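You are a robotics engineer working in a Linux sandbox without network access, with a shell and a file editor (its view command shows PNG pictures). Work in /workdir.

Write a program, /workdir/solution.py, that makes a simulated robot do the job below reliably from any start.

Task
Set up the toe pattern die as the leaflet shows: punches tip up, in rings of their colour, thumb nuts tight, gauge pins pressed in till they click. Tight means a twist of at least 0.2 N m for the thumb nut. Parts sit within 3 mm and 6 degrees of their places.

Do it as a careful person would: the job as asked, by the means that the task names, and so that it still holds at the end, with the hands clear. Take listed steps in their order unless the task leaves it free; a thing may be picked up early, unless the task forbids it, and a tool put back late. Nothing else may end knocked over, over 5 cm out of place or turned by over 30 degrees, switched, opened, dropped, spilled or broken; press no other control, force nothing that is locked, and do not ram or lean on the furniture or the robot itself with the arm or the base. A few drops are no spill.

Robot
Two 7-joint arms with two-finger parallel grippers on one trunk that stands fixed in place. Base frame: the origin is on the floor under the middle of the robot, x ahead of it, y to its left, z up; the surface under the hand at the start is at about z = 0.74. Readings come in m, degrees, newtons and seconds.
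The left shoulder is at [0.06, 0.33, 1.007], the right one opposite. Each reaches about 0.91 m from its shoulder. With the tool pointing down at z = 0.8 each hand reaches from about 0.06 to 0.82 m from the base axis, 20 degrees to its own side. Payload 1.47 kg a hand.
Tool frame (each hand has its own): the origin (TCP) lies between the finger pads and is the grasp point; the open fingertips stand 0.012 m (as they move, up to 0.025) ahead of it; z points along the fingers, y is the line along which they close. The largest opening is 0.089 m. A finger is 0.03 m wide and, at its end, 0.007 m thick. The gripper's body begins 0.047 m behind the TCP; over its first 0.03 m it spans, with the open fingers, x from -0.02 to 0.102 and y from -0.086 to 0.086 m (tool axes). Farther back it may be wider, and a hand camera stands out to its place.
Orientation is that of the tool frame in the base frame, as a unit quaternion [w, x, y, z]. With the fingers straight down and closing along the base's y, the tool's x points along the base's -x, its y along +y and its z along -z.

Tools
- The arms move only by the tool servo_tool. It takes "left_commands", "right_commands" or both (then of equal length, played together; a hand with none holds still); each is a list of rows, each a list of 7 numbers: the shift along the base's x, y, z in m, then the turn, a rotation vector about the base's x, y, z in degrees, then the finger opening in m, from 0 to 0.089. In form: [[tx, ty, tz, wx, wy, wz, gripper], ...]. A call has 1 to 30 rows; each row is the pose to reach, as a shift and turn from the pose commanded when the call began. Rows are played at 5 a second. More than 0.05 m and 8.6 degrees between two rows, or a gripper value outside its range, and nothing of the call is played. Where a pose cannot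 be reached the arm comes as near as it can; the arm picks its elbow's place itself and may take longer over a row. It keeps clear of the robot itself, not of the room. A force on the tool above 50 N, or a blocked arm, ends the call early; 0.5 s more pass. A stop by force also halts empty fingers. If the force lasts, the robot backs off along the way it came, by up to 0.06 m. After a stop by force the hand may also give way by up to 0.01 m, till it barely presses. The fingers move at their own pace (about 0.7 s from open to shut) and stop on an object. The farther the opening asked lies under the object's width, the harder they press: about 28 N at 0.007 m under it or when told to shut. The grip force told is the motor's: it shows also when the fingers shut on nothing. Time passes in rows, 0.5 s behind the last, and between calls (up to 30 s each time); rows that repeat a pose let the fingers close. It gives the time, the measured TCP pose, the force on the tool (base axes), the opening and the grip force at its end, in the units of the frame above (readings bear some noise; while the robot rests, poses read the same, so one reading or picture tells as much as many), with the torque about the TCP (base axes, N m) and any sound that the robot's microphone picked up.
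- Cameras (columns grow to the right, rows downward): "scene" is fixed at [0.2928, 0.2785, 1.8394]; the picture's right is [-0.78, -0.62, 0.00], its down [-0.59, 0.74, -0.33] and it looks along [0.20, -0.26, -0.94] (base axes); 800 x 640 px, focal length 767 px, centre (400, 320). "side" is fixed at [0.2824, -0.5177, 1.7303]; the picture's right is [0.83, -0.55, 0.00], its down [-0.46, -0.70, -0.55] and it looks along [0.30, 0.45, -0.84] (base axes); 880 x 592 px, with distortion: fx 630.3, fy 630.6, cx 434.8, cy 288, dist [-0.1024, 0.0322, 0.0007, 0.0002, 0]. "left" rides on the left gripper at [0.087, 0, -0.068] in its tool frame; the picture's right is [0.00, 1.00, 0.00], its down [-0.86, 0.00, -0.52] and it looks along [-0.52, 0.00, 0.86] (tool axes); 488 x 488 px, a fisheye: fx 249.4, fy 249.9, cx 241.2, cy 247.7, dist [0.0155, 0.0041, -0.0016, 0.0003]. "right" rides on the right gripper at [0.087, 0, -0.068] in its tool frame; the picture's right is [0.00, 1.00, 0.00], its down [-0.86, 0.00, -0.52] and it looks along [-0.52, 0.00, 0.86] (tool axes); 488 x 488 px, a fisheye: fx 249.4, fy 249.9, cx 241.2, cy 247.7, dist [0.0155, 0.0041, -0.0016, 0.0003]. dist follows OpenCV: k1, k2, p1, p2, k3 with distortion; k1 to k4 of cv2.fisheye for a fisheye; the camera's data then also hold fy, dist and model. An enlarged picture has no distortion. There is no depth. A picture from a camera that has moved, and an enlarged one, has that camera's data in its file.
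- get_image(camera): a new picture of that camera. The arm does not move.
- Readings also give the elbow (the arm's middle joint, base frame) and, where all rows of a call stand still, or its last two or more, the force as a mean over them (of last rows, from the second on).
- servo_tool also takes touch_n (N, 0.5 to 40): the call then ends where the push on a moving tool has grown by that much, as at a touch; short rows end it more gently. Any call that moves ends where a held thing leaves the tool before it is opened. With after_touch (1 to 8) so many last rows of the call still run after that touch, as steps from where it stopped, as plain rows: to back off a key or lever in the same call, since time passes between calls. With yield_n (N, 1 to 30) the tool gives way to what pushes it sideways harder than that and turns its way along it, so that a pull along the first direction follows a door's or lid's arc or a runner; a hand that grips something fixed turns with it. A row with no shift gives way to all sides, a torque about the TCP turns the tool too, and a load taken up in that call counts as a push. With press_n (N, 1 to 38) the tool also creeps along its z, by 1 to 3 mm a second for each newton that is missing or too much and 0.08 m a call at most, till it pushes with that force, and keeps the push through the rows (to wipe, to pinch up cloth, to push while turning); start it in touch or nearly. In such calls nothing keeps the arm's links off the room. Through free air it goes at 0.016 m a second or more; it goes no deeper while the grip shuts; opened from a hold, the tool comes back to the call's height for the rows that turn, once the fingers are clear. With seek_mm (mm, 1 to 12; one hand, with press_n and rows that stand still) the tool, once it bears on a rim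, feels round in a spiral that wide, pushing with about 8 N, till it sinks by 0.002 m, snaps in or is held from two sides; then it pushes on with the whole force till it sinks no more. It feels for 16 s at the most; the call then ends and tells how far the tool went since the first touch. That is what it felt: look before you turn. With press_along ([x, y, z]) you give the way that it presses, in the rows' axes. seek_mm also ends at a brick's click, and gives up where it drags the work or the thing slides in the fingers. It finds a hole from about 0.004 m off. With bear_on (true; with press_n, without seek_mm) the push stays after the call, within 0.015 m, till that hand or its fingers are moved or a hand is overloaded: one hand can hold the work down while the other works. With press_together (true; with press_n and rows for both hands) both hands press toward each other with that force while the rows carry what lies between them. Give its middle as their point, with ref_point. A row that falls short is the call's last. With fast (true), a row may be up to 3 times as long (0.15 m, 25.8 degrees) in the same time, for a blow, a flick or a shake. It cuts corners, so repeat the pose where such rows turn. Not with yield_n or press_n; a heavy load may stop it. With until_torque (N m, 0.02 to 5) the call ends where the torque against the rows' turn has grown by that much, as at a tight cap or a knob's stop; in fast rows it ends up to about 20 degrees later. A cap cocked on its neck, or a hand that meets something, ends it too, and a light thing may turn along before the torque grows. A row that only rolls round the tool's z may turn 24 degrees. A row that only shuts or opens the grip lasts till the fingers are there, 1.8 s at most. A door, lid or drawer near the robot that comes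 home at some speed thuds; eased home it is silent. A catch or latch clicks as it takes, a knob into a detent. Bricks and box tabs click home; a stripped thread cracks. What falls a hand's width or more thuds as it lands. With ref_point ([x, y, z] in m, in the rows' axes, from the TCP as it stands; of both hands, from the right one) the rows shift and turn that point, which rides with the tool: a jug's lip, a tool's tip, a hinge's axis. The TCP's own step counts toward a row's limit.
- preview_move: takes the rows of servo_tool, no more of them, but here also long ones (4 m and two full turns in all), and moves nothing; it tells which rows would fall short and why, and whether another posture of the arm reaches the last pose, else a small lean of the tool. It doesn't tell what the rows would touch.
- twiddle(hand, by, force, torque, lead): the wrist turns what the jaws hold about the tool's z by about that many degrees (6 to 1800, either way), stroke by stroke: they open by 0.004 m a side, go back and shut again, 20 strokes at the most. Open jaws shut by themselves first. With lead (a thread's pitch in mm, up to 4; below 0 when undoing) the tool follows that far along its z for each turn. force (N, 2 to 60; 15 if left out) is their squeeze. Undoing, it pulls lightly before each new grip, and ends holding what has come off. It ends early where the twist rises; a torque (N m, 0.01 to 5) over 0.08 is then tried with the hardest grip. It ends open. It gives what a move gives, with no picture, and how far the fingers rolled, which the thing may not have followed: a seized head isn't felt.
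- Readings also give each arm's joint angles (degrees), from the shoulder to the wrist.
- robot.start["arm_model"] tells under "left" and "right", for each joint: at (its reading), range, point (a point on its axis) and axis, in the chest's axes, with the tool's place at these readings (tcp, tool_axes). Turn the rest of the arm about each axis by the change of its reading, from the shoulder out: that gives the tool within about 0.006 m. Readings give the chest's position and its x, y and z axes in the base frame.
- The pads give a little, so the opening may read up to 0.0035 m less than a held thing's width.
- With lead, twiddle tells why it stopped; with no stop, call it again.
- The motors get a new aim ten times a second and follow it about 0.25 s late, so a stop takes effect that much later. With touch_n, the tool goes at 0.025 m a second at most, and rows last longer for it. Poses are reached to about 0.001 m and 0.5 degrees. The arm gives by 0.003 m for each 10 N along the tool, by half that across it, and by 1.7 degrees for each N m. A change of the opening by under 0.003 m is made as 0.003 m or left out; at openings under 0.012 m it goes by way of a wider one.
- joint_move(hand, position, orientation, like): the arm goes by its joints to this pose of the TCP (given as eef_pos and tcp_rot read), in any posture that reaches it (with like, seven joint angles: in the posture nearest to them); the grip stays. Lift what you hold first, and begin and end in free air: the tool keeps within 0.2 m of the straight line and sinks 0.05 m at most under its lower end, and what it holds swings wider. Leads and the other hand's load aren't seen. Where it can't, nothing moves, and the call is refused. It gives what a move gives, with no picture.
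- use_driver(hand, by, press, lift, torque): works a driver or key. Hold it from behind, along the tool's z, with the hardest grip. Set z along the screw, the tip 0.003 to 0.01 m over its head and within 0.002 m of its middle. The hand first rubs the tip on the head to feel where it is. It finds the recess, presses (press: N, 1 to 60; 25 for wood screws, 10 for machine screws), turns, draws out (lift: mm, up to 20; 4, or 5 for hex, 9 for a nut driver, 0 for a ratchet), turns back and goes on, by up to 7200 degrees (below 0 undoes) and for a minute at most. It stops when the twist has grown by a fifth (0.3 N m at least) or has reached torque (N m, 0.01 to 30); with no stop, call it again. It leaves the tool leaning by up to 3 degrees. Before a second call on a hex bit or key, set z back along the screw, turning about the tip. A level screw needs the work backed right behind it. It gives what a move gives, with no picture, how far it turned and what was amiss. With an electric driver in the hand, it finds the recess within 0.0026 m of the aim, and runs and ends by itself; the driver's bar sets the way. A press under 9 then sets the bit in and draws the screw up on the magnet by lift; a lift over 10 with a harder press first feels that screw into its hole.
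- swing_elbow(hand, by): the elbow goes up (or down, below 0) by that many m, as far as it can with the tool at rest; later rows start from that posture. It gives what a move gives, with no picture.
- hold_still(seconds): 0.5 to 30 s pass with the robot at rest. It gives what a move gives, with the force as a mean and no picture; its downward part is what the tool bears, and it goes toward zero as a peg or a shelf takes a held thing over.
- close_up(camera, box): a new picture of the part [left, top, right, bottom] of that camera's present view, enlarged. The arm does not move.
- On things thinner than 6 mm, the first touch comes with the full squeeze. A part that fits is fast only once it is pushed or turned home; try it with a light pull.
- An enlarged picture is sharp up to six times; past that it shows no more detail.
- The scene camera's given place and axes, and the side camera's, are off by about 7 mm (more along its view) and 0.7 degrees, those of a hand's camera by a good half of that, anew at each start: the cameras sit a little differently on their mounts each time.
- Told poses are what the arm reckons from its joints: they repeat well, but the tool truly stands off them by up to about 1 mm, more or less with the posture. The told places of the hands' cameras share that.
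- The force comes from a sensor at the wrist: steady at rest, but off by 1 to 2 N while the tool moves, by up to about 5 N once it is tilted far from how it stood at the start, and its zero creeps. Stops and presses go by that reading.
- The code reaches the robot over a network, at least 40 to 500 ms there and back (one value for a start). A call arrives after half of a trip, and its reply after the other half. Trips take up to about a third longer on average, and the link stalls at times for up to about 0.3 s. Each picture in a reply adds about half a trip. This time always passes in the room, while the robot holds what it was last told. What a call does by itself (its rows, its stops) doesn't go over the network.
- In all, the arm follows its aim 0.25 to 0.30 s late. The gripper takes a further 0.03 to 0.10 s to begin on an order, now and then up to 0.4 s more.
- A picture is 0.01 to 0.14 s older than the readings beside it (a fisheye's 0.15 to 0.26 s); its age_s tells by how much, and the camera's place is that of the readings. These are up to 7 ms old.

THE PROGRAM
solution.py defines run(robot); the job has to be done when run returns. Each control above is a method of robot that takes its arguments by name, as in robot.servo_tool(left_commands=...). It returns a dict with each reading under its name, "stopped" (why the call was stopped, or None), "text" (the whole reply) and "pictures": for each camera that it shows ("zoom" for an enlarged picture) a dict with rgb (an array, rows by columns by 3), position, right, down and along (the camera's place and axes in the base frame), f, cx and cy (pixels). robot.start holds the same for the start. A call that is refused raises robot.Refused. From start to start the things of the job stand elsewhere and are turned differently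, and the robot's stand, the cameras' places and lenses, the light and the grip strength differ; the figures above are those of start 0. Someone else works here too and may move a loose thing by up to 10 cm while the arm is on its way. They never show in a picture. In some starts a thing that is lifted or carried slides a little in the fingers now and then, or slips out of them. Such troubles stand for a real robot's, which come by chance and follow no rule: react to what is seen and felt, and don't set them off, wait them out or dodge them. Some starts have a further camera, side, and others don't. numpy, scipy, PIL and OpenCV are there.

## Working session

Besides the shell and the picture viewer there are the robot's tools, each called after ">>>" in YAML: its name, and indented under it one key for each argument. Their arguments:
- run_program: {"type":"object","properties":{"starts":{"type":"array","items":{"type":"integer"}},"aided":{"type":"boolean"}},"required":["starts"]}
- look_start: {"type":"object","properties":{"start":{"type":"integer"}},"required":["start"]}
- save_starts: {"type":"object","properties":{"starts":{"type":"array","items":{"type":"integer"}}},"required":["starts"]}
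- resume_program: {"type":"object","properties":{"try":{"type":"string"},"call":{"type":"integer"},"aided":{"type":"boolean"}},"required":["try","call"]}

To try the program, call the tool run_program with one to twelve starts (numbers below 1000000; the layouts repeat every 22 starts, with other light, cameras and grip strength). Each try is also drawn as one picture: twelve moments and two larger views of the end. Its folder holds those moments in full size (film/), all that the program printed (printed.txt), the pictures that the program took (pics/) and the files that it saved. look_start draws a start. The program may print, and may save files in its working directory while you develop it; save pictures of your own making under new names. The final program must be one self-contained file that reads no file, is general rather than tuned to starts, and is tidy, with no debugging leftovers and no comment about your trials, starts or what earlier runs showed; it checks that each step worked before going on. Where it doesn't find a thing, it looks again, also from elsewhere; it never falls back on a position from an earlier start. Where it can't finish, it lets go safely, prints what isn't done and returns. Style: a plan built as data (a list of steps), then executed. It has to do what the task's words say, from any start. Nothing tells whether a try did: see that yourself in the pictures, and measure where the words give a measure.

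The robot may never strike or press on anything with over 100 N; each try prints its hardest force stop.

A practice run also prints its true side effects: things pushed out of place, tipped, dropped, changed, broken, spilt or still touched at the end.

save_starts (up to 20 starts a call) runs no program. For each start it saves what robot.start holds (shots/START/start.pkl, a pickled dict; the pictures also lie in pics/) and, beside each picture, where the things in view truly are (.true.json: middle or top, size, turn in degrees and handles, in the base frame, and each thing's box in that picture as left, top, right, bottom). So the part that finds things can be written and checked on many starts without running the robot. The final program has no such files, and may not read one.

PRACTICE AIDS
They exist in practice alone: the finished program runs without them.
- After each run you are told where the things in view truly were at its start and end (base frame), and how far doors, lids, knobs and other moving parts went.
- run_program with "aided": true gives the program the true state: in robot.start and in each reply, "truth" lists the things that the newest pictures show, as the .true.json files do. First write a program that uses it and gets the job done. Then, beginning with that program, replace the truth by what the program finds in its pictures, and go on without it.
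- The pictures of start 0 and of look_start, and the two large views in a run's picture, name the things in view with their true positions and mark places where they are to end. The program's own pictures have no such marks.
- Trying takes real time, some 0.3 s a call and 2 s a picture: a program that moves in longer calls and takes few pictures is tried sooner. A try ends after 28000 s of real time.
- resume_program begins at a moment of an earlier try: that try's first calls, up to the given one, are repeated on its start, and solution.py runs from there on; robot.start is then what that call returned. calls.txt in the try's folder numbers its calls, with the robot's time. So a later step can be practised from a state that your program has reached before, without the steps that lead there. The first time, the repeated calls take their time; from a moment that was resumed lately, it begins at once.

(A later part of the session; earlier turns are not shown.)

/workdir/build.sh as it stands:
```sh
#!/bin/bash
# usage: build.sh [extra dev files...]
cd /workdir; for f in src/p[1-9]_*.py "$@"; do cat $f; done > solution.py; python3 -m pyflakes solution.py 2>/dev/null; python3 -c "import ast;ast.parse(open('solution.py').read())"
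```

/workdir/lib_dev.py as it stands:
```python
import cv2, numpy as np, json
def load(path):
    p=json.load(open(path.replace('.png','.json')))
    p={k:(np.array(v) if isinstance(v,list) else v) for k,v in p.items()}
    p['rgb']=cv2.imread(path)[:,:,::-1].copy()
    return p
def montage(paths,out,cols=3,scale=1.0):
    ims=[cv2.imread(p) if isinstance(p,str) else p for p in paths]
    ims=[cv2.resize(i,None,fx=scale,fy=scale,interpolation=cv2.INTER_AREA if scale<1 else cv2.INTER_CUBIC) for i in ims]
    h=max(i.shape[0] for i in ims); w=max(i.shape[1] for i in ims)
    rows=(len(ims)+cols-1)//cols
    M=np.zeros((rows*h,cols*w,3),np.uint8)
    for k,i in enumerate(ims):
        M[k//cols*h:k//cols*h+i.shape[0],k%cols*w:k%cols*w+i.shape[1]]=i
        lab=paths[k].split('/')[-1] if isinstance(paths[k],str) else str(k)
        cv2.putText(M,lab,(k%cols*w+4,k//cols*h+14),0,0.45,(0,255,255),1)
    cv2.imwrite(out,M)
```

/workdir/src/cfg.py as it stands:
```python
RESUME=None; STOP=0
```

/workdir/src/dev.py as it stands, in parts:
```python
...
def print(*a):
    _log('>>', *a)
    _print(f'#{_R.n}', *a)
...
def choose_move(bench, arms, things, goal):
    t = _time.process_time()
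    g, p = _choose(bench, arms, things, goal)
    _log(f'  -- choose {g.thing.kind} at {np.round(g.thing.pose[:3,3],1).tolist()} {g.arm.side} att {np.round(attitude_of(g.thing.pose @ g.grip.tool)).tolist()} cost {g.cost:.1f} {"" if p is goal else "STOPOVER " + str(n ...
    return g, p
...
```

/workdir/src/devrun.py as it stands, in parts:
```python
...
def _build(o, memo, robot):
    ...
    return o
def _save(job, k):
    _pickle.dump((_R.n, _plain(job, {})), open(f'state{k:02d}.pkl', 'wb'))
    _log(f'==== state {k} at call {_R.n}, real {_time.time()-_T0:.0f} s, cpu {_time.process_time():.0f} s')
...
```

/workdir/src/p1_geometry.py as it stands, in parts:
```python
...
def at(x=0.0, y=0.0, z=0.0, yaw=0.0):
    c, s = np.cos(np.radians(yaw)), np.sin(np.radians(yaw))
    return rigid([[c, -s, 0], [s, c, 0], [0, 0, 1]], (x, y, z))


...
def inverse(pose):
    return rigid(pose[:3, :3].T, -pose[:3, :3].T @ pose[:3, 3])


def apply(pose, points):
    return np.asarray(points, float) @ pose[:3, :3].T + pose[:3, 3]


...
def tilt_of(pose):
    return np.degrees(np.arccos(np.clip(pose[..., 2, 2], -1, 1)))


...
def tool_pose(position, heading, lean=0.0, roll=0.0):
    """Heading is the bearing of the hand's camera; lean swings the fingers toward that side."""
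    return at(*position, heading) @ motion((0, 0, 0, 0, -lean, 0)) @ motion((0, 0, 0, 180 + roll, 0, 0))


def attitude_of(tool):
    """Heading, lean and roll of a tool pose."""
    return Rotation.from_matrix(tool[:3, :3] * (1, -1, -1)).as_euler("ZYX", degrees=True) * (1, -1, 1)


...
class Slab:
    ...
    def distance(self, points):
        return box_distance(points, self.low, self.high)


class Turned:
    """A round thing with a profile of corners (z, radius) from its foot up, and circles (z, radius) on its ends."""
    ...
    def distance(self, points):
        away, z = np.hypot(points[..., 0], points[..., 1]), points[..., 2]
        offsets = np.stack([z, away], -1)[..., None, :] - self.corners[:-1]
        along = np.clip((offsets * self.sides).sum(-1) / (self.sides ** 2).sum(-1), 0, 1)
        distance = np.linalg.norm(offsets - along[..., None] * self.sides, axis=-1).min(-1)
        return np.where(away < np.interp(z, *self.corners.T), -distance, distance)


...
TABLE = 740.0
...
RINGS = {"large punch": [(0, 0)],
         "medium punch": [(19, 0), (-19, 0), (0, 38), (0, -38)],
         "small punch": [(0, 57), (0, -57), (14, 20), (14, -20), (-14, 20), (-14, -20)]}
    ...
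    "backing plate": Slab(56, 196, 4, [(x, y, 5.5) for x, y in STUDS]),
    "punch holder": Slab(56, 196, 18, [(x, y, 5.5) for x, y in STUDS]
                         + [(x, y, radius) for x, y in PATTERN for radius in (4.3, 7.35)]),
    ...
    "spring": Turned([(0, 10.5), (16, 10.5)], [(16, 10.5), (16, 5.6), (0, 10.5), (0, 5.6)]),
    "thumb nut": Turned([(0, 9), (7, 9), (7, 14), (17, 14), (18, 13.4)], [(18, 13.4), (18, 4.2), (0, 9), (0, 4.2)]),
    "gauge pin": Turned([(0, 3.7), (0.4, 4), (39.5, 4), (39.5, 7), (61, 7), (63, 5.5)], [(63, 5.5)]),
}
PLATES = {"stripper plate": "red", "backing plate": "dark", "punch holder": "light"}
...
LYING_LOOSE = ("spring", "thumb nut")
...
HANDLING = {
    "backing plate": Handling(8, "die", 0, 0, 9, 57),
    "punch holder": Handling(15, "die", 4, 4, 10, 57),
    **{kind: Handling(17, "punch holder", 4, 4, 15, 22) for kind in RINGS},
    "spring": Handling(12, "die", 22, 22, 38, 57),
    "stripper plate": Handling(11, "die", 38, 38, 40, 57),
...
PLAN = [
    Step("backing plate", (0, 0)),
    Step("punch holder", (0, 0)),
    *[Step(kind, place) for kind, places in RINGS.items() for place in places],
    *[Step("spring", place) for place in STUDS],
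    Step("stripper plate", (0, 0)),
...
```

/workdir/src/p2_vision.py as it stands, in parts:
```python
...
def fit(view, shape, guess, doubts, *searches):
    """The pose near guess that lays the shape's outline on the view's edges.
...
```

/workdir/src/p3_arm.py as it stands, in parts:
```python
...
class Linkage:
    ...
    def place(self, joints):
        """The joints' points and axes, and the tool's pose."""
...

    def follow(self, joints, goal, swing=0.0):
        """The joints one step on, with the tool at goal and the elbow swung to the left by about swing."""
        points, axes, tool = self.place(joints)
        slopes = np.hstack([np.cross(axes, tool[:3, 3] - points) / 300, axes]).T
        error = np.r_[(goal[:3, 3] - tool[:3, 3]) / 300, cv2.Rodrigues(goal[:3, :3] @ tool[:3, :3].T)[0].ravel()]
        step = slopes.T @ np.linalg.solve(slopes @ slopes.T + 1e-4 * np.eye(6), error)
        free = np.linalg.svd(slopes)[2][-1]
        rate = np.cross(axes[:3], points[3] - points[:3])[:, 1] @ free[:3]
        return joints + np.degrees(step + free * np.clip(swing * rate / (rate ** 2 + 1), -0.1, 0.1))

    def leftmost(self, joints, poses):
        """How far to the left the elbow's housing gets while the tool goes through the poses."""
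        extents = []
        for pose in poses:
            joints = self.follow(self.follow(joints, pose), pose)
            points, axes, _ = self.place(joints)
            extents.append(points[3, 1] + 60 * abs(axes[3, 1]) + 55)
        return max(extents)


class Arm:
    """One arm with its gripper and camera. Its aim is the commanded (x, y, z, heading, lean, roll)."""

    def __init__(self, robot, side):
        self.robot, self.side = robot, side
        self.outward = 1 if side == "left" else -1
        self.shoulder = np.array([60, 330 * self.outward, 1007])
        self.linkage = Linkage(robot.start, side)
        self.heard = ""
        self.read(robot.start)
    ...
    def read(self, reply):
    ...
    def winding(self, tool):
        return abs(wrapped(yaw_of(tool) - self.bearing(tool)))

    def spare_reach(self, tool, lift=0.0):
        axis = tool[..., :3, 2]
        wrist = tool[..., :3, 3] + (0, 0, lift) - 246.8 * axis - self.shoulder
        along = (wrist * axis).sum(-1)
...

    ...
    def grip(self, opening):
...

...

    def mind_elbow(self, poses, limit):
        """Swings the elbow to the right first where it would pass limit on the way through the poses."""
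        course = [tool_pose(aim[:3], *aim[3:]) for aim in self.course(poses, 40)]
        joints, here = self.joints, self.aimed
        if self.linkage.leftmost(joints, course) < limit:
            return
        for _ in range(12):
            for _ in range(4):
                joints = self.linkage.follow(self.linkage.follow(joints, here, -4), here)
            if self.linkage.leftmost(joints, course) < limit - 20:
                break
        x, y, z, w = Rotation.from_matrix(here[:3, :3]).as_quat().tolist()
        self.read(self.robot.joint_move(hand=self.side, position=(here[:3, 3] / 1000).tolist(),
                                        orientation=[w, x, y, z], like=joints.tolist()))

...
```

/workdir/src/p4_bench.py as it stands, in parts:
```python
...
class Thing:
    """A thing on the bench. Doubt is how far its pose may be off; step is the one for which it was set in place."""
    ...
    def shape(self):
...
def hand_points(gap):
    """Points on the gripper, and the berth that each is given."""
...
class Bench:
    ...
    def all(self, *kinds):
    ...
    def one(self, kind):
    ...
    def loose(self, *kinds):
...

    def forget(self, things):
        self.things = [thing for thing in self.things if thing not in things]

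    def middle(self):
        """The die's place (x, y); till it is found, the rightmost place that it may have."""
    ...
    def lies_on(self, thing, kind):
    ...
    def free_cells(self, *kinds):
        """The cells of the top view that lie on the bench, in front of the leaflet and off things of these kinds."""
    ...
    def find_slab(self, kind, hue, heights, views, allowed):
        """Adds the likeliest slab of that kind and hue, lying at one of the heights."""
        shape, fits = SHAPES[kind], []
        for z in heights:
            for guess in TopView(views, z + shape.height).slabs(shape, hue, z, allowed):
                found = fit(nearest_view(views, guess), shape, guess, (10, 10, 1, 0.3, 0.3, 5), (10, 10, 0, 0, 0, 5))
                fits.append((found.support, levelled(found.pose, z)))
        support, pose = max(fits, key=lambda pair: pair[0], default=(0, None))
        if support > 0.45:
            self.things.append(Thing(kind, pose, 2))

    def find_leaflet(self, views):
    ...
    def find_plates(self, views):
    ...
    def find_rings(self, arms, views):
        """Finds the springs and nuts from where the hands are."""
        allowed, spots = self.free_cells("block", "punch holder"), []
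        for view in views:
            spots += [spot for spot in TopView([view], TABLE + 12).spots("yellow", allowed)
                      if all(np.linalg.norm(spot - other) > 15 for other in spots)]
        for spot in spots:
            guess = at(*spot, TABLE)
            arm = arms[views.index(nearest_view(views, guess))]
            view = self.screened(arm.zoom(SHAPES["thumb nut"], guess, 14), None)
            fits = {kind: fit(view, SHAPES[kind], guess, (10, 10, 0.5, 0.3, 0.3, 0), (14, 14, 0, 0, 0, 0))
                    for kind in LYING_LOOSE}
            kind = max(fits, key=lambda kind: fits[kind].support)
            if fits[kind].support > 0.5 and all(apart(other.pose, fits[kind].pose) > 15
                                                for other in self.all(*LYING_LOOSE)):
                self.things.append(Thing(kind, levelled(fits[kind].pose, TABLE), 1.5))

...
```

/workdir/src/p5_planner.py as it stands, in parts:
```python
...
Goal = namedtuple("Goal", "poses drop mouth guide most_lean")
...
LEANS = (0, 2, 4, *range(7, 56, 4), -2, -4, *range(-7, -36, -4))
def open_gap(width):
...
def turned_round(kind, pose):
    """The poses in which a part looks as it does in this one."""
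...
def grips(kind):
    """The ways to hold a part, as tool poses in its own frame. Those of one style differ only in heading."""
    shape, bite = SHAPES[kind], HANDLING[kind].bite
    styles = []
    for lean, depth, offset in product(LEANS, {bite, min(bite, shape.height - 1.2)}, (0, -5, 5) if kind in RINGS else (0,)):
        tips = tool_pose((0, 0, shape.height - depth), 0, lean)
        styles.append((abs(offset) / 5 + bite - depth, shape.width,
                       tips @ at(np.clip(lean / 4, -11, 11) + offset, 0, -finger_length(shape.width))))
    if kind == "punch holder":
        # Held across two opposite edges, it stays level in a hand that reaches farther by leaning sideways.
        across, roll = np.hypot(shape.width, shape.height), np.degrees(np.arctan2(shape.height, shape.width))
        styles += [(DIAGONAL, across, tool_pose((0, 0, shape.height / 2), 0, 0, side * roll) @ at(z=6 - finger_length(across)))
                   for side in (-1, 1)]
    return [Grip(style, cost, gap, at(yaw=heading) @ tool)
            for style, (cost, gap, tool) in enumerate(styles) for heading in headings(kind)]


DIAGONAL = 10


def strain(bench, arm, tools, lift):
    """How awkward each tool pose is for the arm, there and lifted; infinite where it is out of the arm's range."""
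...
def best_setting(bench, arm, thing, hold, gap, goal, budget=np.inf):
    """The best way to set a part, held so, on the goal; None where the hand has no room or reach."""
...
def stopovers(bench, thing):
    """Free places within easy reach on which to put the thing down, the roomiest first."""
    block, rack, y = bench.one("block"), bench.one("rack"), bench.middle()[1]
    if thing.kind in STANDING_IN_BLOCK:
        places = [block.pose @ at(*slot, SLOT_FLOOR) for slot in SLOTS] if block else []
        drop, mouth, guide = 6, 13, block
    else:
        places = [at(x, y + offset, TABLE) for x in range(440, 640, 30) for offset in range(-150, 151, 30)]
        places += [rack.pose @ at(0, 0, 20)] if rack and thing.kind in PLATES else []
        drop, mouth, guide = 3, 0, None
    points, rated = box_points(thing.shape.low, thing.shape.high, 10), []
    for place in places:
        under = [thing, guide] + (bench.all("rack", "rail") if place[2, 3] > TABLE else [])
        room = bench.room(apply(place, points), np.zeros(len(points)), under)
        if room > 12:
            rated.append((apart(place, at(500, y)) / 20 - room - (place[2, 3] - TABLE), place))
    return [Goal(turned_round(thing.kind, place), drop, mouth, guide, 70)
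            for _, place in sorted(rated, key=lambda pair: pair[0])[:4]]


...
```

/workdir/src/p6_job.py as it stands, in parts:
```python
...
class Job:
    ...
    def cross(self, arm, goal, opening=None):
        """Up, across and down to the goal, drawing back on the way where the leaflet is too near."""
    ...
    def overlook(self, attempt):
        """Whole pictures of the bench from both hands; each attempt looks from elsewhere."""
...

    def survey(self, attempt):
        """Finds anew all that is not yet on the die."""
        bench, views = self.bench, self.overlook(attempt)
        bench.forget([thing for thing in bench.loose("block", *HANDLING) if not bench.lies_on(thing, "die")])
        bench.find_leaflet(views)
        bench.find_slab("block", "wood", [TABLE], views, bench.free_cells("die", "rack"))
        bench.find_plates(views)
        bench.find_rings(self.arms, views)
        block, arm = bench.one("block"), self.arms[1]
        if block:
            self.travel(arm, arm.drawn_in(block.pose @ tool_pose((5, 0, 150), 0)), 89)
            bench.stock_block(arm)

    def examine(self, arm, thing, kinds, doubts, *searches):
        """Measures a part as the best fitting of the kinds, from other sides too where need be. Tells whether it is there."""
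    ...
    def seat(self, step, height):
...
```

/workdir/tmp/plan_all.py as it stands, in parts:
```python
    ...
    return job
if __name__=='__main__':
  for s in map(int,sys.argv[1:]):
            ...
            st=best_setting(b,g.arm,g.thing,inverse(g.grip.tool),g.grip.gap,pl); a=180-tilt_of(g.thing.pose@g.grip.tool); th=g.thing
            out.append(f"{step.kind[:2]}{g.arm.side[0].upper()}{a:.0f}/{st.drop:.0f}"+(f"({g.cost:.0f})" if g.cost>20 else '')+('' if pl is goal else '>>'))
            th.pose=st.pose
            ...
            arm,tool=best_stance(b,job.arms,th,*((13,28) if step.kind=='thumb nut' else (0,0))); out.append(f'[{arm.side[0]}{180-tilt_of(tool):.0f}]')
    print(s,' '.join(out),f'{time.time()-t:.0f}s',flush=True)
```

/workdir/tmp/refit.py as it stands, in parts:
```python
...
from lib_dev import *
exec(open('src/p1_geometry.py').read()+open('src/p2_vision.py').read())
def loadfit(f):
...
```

```bash
cd /workdir && python3 - <<'E'
s=open('src/p3_arm.py').read()
a=s.index("    def follow(self, joints, goal, swing=0.0):"); b=s.index("class Arm:")
s=s[:a]+'''    def follow(self, joints, goal, swing=0.0):
        """The joints with the tool brought to a nearby goal, and the elbow swung so that the first joint goes that way."""
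        for turn in (swing, 0):
            points, axes, tool = self.place(joints)
            slopes = np.hstack([np.cross(axes, tool[:3, 3] - points) / 300, axes]).T
            error = np.r_[(goal[:3, 3] - tool[:3, 3]) / 300, cv2.Rodrigues(goal[:3, :3] @ tool[:3, :3].T)[0].ravel()]
            step = slopes.T @ np.linalg.solve(slopes @ slopes.T + 1e-4 * np.eye(6), error)
            free = np.linalg.svd(slopes)[2][-1]
            joints = joints + np.degrees(step) + turn * np.sign(free[0]) * free
        return joints

    def postures(self, joints, pose):
        """Other postures that hold the tool at the pose, the nearest first."""
        ends = {-10: joints, 10: joints}
        for _, swing in product(range(16), ends):
            ends[swing] = self.follow(ends[swing], pose, swing)
            yield ends[swing]

    def leftmost(self, joints, poses):
        """How far to the left the elbow's housing gets while the tool goes through the poses."""
        extents = []
        for pose in poses:
            joints = self.follow(joints, pose)
            points, axes, _ = self.place(joints)
            extents.append(points[3, 1] + 65 * abs(axes[3, 1]) + 62)
        return max(extents)


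'''+s[b:]
a=s.index("    def mind_elbow"); b=s.index("        x, y, z, w = Rotation.from_matrix(here")
s=s[:a]+'''    def mind_elbow(self, poses, limit):
        """Takes another posture first where the elbow would get to the left of limit on the way through the poses."""
        course, here = [tool_pose(aim[:3], *aim[3:]) for aim in self.course(poses, 40)], self.aimed
        if self.linkage.leftmost(self.joints, course) < limit:
            return
        joints = min((joints for joints in self.linkage.postures(self.joints, here) if abs(joints[0]) < 70),
                     key=lambda joints: max(self.linkage.leftmost(joints, course), limit - 30) + abs(joints[0]) / 10,
                     default=self.joints)
'''+s[b:]
open('src/p3_arm.py','w').write(s)
E
cat > tmp/e2.py <<'E'
import sys,pickle,glob,re,time; sys.path.insert(0,'.')
exec(''.join(open(f).read() for f in sorted(glob.glob('src/p[1-9]*.py'))))
class R:
    def joint_move(s,**k): s.like=np.array(k['like']); return s.start
for n in range(0,22):
    r=R(); r.start=pickle.load(open(f'shots/{n}/start.pkl','rb')); r.like=None
    a=Arm(r,'left'); path=[a.aimed,tool_pose((490,260,1040),0,30)]; t=time.time()
    a.mind_elbow(path,445); course=[tool_pose(x[:3],*x[3:]) for x in a.course(path,45)]
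    print(n,a.joints[:4].round(),round(a.linkage.leftmost(a.joints,course)),None if r.like is None else (r.like.round(),round(a.linkage.leftmost(r.like,course))),round(time.time()-t,1))
E
python3 tmp/e2.py; grep -E "f00[23].*(holder|nut|spring)" runs/017_start5/log.txt | cut -c1-100;  grep -E "f00[23].*(nut|spring)" runs/017_start17/log.txt | cut -c1-100; grep -hE "f003.*(small_punch)" runs/017_start*/log.txt | awk '{print substr($3,1,4)}' | sort | tr '\n' ' '
```

```text
0 [ 60. -20. -21. 113.] 519 (array([  -7.,  -23.,   32.,  112.,   12.,   88., -158.]), 415) 0.8
1 [ 40. -11. -13. 117.] 490 (array([ -25.,  -16.,   45.,  117.,   12.,   75., -164.]), 407) 0.9
2 [ 40. -11. -13. 120.] 489 (array([ -25.,  -16.,   46.,  120.,   12.,   71., -164.]), 407) 1.0
3 [ 61. -28. -23. 117.] 535 (array([ -14.,  -31.,   31.,  117.,   15.,   91., -167.]), 400) 0.9
4 [24.  7. 15. 94.] 459 (array([  -8.,   10.,   52.,   93.,   -8.,   80., -136.]), 428) 0.9
5 [ 40. -13. -14. 122.] 489 (array([ -18.,  -16.,   38.,  122.,   11.,   71., -164.]), 415) 0.9
6 [13. 17. 24. 84.] 446 (array([   1.,   19.,   39.,   84.,  -12.,   81., -139.]), 438) 1.1
7 [ 32.  -6.   9. 104.] 468 (array([ -11.,   -9.,   49.,  103.,    7.,   83., -144.]), 409) 0.9
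8 [ 34. -12.   4. 108.] 472 (array([ -11.,  -17.,   42.,  108.,   11.,   85., -151.]), 407) 0.9
9 [ 27.  -6.   2. 110.] 468 (array([ -31.,  -12.,   55.,  110.,   10.,   77., -159.]), 407) 0.9
10 [ 40. -14. -14. 114.] 490 (array([ -19.,  -17.,   37.,  114.,   11.,   81., -165.]), 414) 0.9
11 [ 61. -21. -22. 118.] 519 (array([  -6.,  -23.,   32.,  118.,   12.,   83., -157.]), 415) 0.8
12 [25.  8. 15. 85.] 459 (array([  -7.,   11.,   52.,   85.,   -9.,   88., -136.]), 428) 0.9
13 [ 38. -20. -16. 127.] 494 (array([ -19.,  -23.,   33.,  127.,   13.,   73., -172.]), 406) 0.9
14 [ 52. -10. -23. 115.] 508 (array([ -27.,  -15.,   49.,  115.,   11.,   75., -162.]), 407) 0.9
15 [ 52.  -9. -22. 118.] 507 (array([ -28.,  -13.,   51.,  118.,   11.,   71., -161.]), 408) 0.9
16 [32. 10. 10. 86.] 469 (array([  -6.,   15.,   54.,   86.,  -12.,   85., -131.]), 427) 1.1
17 [ 52. -18. -14. 119.] 503 (array([  -7.,  -22.,   35.,  118.,   13.,   81., -157.]), 411) 0.9
18 [ 40. -12.  -1. 109.] 482 (array([ -12.,  -17.,   42.,  108.,   12.,   85., -152.]), 405) 1.0
19 [ 23.   5.  13. 108.] 459 (array([ -11.,    7.,   49.,  108.,   -6.,   68., -140.]), 429) 1.0
20 [ 34. -10.   6. 113.] 471 (array([ -10.,  -14.,   45.,  113.,   10.,   77., -148.]), 408) 0.9
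21 [ 50. -16. -12. 115.] 501 (array([  -9.,  -21.,   37.,  115.,   12.,   83., -155.]), 408) 0.9
    f0027_037_punch_holder sup 0.44/512 at [661.99, 337.47, 760.61] yaw 21.36 d [-0.19, -0.5, 0.61, 
    f0027_038_punch_holder sup 0.16/512 at [459.49, -587.45, 759.84] yaw -90.55 d [1.45, 3.49, -0.16
    f0027_039_punch_holder sup 0.14/512 at [530.0, -588.11, 760.13] yaw -90.46 d [0.11, -6.0, 0.13, 
    f0027_040_punch_holder sup 0.27/512 at [670.86, 342.22, 739.86] yaw 21.28 d [0.88, -0.09, -0.14,
    f0027_041_punch_holder sup 0.14/512 at [535.8, -602.57, 739.93] yaw -90.52 d [0.57, -2.2, -0.07,
    f0027_042_punch_holder sup 0.17/512 at [452.88, -601.67, 740.21] yaw -90.63 d [-0.33, 6.88, 0.21
    f0028_043_spring sup 0.16/118 at [795.57, -120.27, 739.97] yaw -0.00 d [7.57, -6.27, -0.03, -0.0
    f0028_044_thumb_nut sup 0.51/122 at [790.72, -120.01, 740.53] yaw -0.00 d [2.72, -6.01, 0.53, 0.
    f0029_045_spring sup 0.09/118 at [520.93, -278.14, 739.98] yaw -0.00 d [6.93, -0.14, -0.02, 0.0,
    f0029_046_thumb_nut sup 0.48/112 at [514.65, -281.18, 739.87] yaw 0.00 d [0.65, -3.18, -0.13, 0.
    f0030_047_spring sup 0.93/118 at [745.78, -178.26, 740.21] yaw 0.00 d [3.78, -6.26, 0.21, 0.16, 
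    f0030_048_thumb_nut sup 0.16/119 at [746.03, -179.91, 739.96] yaw 0.00 d [4.03, -7.91, -0.04, -0
    f0031_049_spring sup 0.96/118 at [853.33, -251.44, 740.27] yaw -0.00 d [3.33, 0.56, 0.27, 0.14, 
    f0031_050_thumb_nut sup 0.11/122 at [849.28, -249.18, 740.08] yaw -0.00 d [-0.72, 2.82, 0.08, -0
    f0029_043_spring sup 0.25/118 at [612.27, -166.86, 740.02] yaw 0.00 d [-1.73, -8.86, 0.02, 0.03,
    f0029_044_thumb_nut sup 0.52/112 at [616.49, -159.73, 740.27] yaw -0.00 d [2.49, -1.73, 0.27, 0.
    f0030_045_spring sup 0.95/107 at [813.47, 17.9, 739.8] yaw -0.00 d [1.47, -2.1, -0.2, 0.02, -0.0
    f0030_046_thumb_nut sup 0.18/99 at [808.96, 26.82, 740.01] yaw -0.00 d [-3.04, 6.82, 0.01, -0.1,
    f0031_047_spring sup 0.18/118 at [733.28, -494.13, 739.88] yaw -0.00 d [-8.72, 1.87, -0.12, -0.1
    f0031_048_thumb_nut sup 0.50/118 at [741.09, -496.16, 740.39] yaw 0.00 d [-0.91, -0.16, 0.39, -0
    f0032_049_spring sup 0.98/118 at [828.73, -314.71, 740.41] yaw -0.00 d [2.73, -0.71, 0.41, 0.03,
    f0032_050_thumb_nut sup 0.16/121 at [826.21, -311.85, 739.99] yaw 0.00 d [0.21, 2.15, -0.01, -0.
0.23 0.23 0.26 0.28 0.29 0.30 0.32 0.34 0.35 0.35 0.36 0.37 0.37 0.39 0.39 0.39 0.40 0.41 0.43 0.45 0.45 0.45 0.46 0.48 0.49 0.52 0.52 0.53 0.54 0.54 0.57 0.58 0.58 0.58 0.59 0.59 0.60 0.61 0.61 0.63 0.63 0.64 0.65 0.65 0.65 0.67 0.68 0.69 0.70 0.70 0.71 0.71 0.71 0.71 0.72 0.72 0.73 0.73 0.73 0.74 0.74 0.75 0.75 0.76 0.76 0.76 0.76 0.76 0.77 0.77 0.78 0.79 0.79 0.80 0.80 0.80 0.81 0.81 0.82 0.82 0.83 0.83 0.83 0.84 0.84 0.85 0.85 0.85 0.86 0.86 0.86 0.86 0.87 0.88 0.92 0.96 
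```

```bash
cd /workdir && cat > tmp/r7.py <<'E'
exec(open('tmp/refit.py').read())
ds=[loadfit(f) for f in sorted(glob.glob('runs/017_start*/f00[23]*thumb_nut.pkl'))]
ds=[d for d in ds if d['out'][1]>0.33]; print(len(ds))
def mk(rt,rh,ro,zl,zt,H): return Turned([(0,9),(zl,9),(zl,ro),(zt,ro),(H,rt)],[(H,rt),(H,rh),(0,9),(0,4.2)])
def score(p):
    sh=mk(*p); return np.mean([fit(d['view'],sh,d['out'][0],(10,10,0.5,0.3,0.3,0)).support for d in ds[::2]])
p=np.array([13.4,4.2,14,7,17,18.]); best=score(p); print(best)
for st in (0.3,0.15):
  for it in range(2):
    for k,m in enumerate((1,0.5,1,2,1.5,0)):
        for sg in (1,-1):
            while m:
                q=p.copy(); q[k]+=sg*st*m
                if q[4]>=q[5]-0.1: break
                s=score(q)
                if s>best+0.002: p,best=q,s
                else: break
    print(p,best,flush=True)
sh=mk(*p); print(np.round([fit(d['view'],sh,d['out'][0],(10,10,0.5,0.3,0.3,0)).support for d in ds],2))
E
export OMP_NUM_THREADS=1; time python3 tmp/r7.py
```

```text
27
0.6091124496138708
[13.7   4.35 14.3   7.6  15.65 18.  ] 0.7732321345881552
[13.7   4.35 14.3   7.6  15.65 18.  ] 0.7732321345881552
[13.7    4.275 14.3    7.9   15.65  18.   ] 0.7898233853109463
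[13.7    4.275 14.3    7.9   15.65  18.   ] 0.7898233853109463
[0.83 0.82 0.89 0.82 0.36 0.42 0.73 0.81 0.8  0.91 0.88 0.79 0.78 0.78
 0.88 0.9  0.76 0.89 0.8  0.86 0.95 0.81 0.58 0.78 0.92 0.78 0.88]
real	0m22.638s
user	0m21.204s
sys	0m0.275s
```

```bash
cd /workdir && python3 - <<'E'
s=open('src/p1_geometry.py').read()
s=s.replace('''Turned([(0, 9), (7, 9), (7, 14), (17, 14), (18, 13.4)], [(18, 13.4), (18, 4.2), (0, 9), (0, 4.2)])''','''Turned([(0, 9), (7.8, 9), (7.8, 14.3), (15.8, 14.3), (18, 13.7)],
                        [(18, 13.7), (18, 4.3), (0, 9), (0, 4.3)])''')
open('src/p1_geometry.py','w').write(s)
s=open('src/p4_bench.py').read()
s=s.replace("if support > 0.45:","if support > 0.35:")
open('src/p4_bench.py','w').write(s)
E
cat > tmp/world.py <<'E'
import sys,pickle,json,glob,time; sys.path.insert(0,'.')
exec(''.join(open(f).read() for f in sorted(glob.glob('src/p[1-9]*.py'))))
import time as _time, pickle as _pickle
_s=open('src/devrun.py').read(); exec(_s[:_s.index('def _save')])
EXTRA={5:[('punch holder',at(661,337,760,21)),('thumb nut',at(514.6,-281,740))],17:[('thumb nut',at(741,-496,740))]}
def world(run,k=0):
    n,st=pickle.load(open(glob.glob(f'runs/{run}/state{k:02d}.pkl')[0],'rb')); job=_build(st,{},None)
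    if run.startswith('017'): job.bench.things+=[Thing(a,b,1.5) for a,b in EXTRA.get(int(run.split('start')[1]),[])]
    return job
def goal_of(job,step):
    h=HANDLING[step.kind]
    return Goal(turned_round(step.kind, job.seat(step, h.rest)), h.drop - h.rest, h.mouth - h.rest, job.bench.one(h.guide), 36)
def simulate(job,only=None,verbose=False):
    b=job.bench; out=[]
    for step in PLAN:
        goal=goal_of(job,step)
        for _ in range(3):
            if only and step.kind not in only: th=b.loose(step.kind)[0]; break
            try: g,pl=choose_move(b,job.arms,b.loose(step.kind),goal)
            except Setback:
                out.append(step.kind[:2]+'--NONE'+str([x.pose[:2,3].round().tolist() for x in b.loose(step.kind)])); th=max(b.loose(step.kind),key=lambda x:x.pose[0,3]); break
            st=best_setting(b,g.arm,g.thing,inverse(g.grip.tool),g.grip.gap,pl); a=180-tilt_of(g.thing.pose@g.grip.tool); th=g.thing
            out.append(f"{step.kind[:2]}{g.arm.side[0].upper()}{a:.0f}/{st.drop:.0f}"+(f"({g.cost:.0f})" if g.cost>20 else '')+('' if pl is goal else '>>'))
            th.pose=st.pose
            if pl is goal: break
        th.pose,th.step,th.doubt=goal.poses[0],step,0
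    return ' '.join(out)
if __name__=='__main__':
    for run in sys.argv[1:]:
        t=time.time(); print(run,simulate(world(run),(*PLATES,*LYING_LOOSE,'gauge pin')),f'{time.time()-t:.0f}s',flush=True)
E
export OMP_NUM_THREADS=1; python3 tmp/world.py 017_start{1,3,5,8,11,15} > tmp/o1.txt & python3 tmp/world.py 017_start{16,17,21,13,6,10} > tmp/o2.txt; wait; cat tmp/o1.txt tmp/o2.txt
```

```text
017_start1 baL11/9 pu--NONE[[778.0, 268.0]] spR2/0 spR0/0 stL11/0 thR2/0 thL19/0 gaR7/0 gaR0/0 2s
017_start3 baL0/6 pu--NONE[[843.0, 390.0]] spR15/3 spR0/0 stL0/0 thR15/0 thR15/0 gaL2/0 gaR11/0 2s
017_start5 baL0/6 puL0/0 spR7/0 spR35/0(25) stL0/0 thR7/0 thR15/0 gaR15/0 gaR4/0 2s
017_start8 baL0/6 puL0/0 spR4/0 spR51/0(30)>> spR0/0 stL0/0 thR0/0 thR0/0 gaR0/0 gaR0/0 21s
017_start11 baL11/9 puL11/3 spL0/0 spR7/0 stL11/0 thR47/0(29)>> thL0/0 thR43/0(26)>> thR7/0 gaR31/0 gaR19/0 2s
017_start15 baL0/6 puL0/0 spR51/0(33)>> spL0/0 sp--NONE[[756.0, -124.0]] stL0/0 thR7/0 thR15/0 gaR15/0 gaR4/0 39s
017_start16 baL23/9(22) puL23/3 spR2/0 spR11/0 stL23/0 thR0/0 thR47/0(29)>> thR0/0 gaR4/0 gaR0/0 3s
017_start17 baL23/9(23) puL23/3(21) spR19/3 spL31/3(27) stL23/0 thL11/0 thR2/0 gaR23/0 gaR15/0 2s
017_start21 baL0/6 pu--NONE[[813.0, 320.0]] spR0/0 spR31/3(24) stL0/0 thR0/0 thR0/0 gaR4/0 gaR0/0 2s
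017_start13 baL0/6 puL15/3(22) spL0/0 spR0/0 stL0/0 thL4/0 thR0/0 gaR15/0 gaR4/0 2s
017_start6 baL4/9 puL4/0 spR0/0 spR0/0 stL4/0 thR0/0 thR0/0 gaR0/0 gaR0/0 1s
017_start10 baL0/6 puL0/0 spR15/3 spL11/0 stL0/0 thR15/0 thR15/0 gaR19/0 gaR11/0 2s
```

```bash
cd /workdir && cat > tmp/d1.py <<'E'
exec(open('tmp/world.py').read().split("if __name__")[0])
def why(b,tool,gap,skip):
    pts,berth=hand_points(round(gap)); P=apply(tool,pts); out=[('table',round((P[:,2]-TABLE-berth).min(),1)),('walls',(b.middle()+(b.BACK_WALL,b.LEFT_WALL)-P[:,:2].max(0)).round())]
    for t in b.things:
        if t not in skip:
            d=(t.shape.distance(apply(inverse(t.pose),P))-berth).min()-t.doubt
            if d<5: out.append((t.kind,round(d,1)))
    return out
for s in (1,3,21):
    job=world(f'017_start{s}'); b=job.bench; b.forget(b.all('backing plate')); th=b.one('punch holder'); arm=job.arms[0]
    for g in grips('punch holder')[-4:]:
        tool=th.pose@g.tool
        print(s,attitude_of(tool).round(),arm.spare_reach(tool).round(),arm.spare_reach(tool,45).round(),arm.winding(tool).round(),why(b,tool,open_gap(g.gap),[th]))
    print([x.poses[0][:3,3].round() for x in stopovers(b,th)])
job=world('017_start8'); b=job.bench; th=b.all('spring')[1]; arm=job.arms[1]
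for h,l in ((0,4),(0,11),(-30,11),(30,11)):
    tool=tool_pose(th.pose[:3,3]+(0,0,28),h,l); print(arm.spare_reach(tool).round(),why(b,tool,37,[th]))
print([(t.kind,t.pose[:2,3].round()) for t in b.all('spring','thumb nut','leaflet')])
E
python3 tmp/d1.py
```

```text
1 [-100.   -0.  -18.] -88.0 -91.0 95.0 [('table', np.float64(13.9)), ('walls', array([104., 219.]))]
1 [ 80.  -0. -18.] 73.0 72.0 85.0 [('table', np.float64(13.9)), ('walls', array([190., 154.]))]
1 [-100.   -0.   18.] 73.0 72.0 95.0 [('table', np.float64(13.9)), ('walls', array([190., 192.]))]
1 [80. -0. 18.] -88.0 -91.0 85.0 [('table', np.float64(13.9)), ('walls', array([104., 163.]))]
[array([500., -62., 740.]), array([470., -62., 740.]), array([500., -92., 740.]), array([500., -32., 740.])]
3 [-79.  -0. -18.] -153.0 -156.0 84.0 [('table', np.float64(13.9)), ('walls', array([ 37., 170.]))]
3 [101.  -0. -18.] 7.0 7.0 96.0 [('table', np.float64(13.9)), ('walls', array([123., 142.]))]
3 [-79.  -0.  18.] 7.0 7.0 84.0 [('table', np.float64(13.9)), ('walls', array([123., 198.]))]
3 [101.  -0.  18.] -153.0 -156.0 96.0 [('table', np.float64(13.9)), ('walls', array([ 37., 133.]))]
[array([500.,  39., 740.]), array([470.,  39., 740.]), array([500.,  69., 740.]), array([530.,  39., 740.])]
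21 [-87.  -0. -18.] -121.0 -124.0 87.0 [('table', np.float64(13.9)), ('walls', array([ 21., 211.]))]
21 [ 93.  -0. -18.] 40.0 39.0 93.0 [('table', np.float64(13.9)), ('walls', array([104., 162.]))]
21 [-87.  -0.  18.] 40.0 39.0 87.0 [('table', np.float64(13.9)), ('walls', array([104., 218.]))]
21 [93. -0. 18.] -121.0 -124.0 93.0 [('table', np.float64(13.9)), ('walls', array([ 21., 159.]))]
[array([470., -10., 740.]), array([470.,  20., 740.]), array([440., -10., 740.]), array([440.,  20., 740.])]
15.0 [('table', np.float64(2.8)), ('walls', array([104., 865.]))]
44.0 [('table', np.float64(1.8)), ('walls', array([111., 865.]))]
39.0 [('table', np.float64(1.8)), ('walls', array([115., 832.]))]
35.0 [('table', np.float64(1.8)), ('walls', array([115., 865.]))]
[('leaflet', array([779., -89.])), ('thumb nut', array([ 646., -307.])), ('thumb nut', array([ 475., -129.])), ('spring', array([ 543., -155.])), ('spring', array([ 776., -391.]))]
```

```bash
cd /workdir && python3 - <<'E'
s=open('src/p5_planner.py').read()
s=s.replace("""    for lean, depth, offset in product(LEANS, {bite, min(bite, shape.height - 1.2)}, (0, -5, 5) if kind in RINGS else (0,)):
""","""    offsets = (0,) if kind in PLATES else (0, -5, 5)
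    for lean, depth, offset in product(LEANS, {bite, min(bite, shape.height - 1.2)}, offsets):
""")
s=s.replace("styles += [(DIAGONAL, across,","styles += [(10, across,").replace("DIAGONAL = 10\n\n\n","")
s=s.replace("- room - (place[2, 3] - TABLE), place))","- room - 2 * (place[2, 3] - TABLE), place))")
open('src/p5_planner.py','w').write(s)
E
export OMP_NUM_THREADS=1; python3 tmp/world.py 017_start{1,3,5,8,11,15} > tmp/o1.txt & python3 tmp/world.py 017_start{16,17,21,13,6,10} > tmp/o2.txt; wait; cat tmp/o1.txt tmp/o2.txt
```

```text
017_start1 baL11/9 puL18/0(27)>> puL11/3 spR2/0 spR0/0 stL11/0 thR2/0 thL19/0 gaR7/0 gaR0/0 2s
017_start3 baL0/6 puL18/0(30)>> puL0/0 spR15/0 spR0/0 stL0/0 thR15/0 thR15/0 gaL2/0 gaR11/0 2s
017_start5 baL0/6 puL0/0 spR7/0 spR27/0(24) stL0/0 thR7/0 thR15/0 gaR15/0 gaR4/0 4s
017_start8 baL0/6 puL0/0 spR4/0 spR2/0 stL0/0 thR0/0 thR0/0 gaR0/0 gaR0/0 6s
017_start11 baL11/9 puL11/3 spL0/0 spR4/0 stL11/0 thR47/0(29)>> thL0/0 thR43/0(26)>> thR4/0 gaR31/0 gaR19/0 2s
017_start15 baL0/6 puL0/0 spR11/0 spR51/0(33)>> spR0/0 stL0/0 thR7/0 thR11/0 gaR15/0 gaR4/0 3s
017_start16 baL23/9(22) puL23/3 spR2/0 spR11/0 stL23/0 thR0/0 thR31/0(28) gaR4/0 gaR0/0 2s
017_start17 baL23/9(23) puL23/3(21) spR19/0 spL35/0(24) stL23/0 thL11/0 thR2/0 gaR23/0 gaR15/0 2s
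017_start21 baL0/6 puL18/0(27)>> puL0/0 spR0/0 spR31/0(22) stL0/0 thR0/0 thR0/0 gaR4/0 gaR0/0 2s
017_start13 baL0/6 puL15/3(22) spL0/0 spR0/0 stL0/0 thL4/0 thR0/0 gaL0/0 gaR4/0 1s
017_start6 baL4/9 puL4/0 spR0/0 spR0/0 stL4/0 thR0/0 thR0/0 gaR0/0 gaR0/0 1s
017_start10 baL0/6 puL0/0 spR15/0 spL15/0 stL0/0 thR15/0 thR15/0 gaR19/0 gaR11/0 2s
```

```bash
cd /workdir && python3 - <<'E'
s=open('src/p6_job.py').read()
a=s.index("    def survey(self, attempt):"); b=s.index("        block, arm = bench.one(\"block\"), self.arms[1]")
s=s[:a]+'''    def survey(self, attempt):
        """Finds anew all that is not yet on the die, and looks from elsewhere while something is missing."""
        bench = self.bench
        bench.forget([thing for thing in bench.loose("block", *HANDLING) if not bench.lies_on(thing, "die")])
        for viewpoint in range(attempt, attempt + 3):
            views = self.overlook(viewpoint)
            bench.find_leaflet(views)
            if not bench.one("block"):
                bench.find_slab("block", "wood", [TABLE], views, bench.free_cells("die", "rack"))
            bench.find_plates(views)
            bench.find_rings(self.arms, views)
            if not bench.lacks("leaflet", "block", *PLATES, *LYING_LOOSE):
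                break
'''+s[b:]
open('src/p6_job.py','w').write(s)
s=open('src/p4_bench.py').read()
s=s.replace('''    def forget(self, things):''','''    def lacks(self, *kinds):
        return any(len(self.all(kind)) < max(1, sum(step.kind == kind for step in PLAN)) for kind in kinds)

    def forget(self, things):''')
s=s.replace('''        allowed, spots = self.free_cells("block", "punch holder"), []''','''        allowed, spots = self.free_cells("block", "punch holder", *LYING_LOOSE), []''')
open('src/p4_bench.py','w').write(s)
E
echo "RESUME=None; STOP=30" > src/cfg.py && ./build.sh src/dev.py src/devrun.py src/cfg.py
```

```text
(no output)
```

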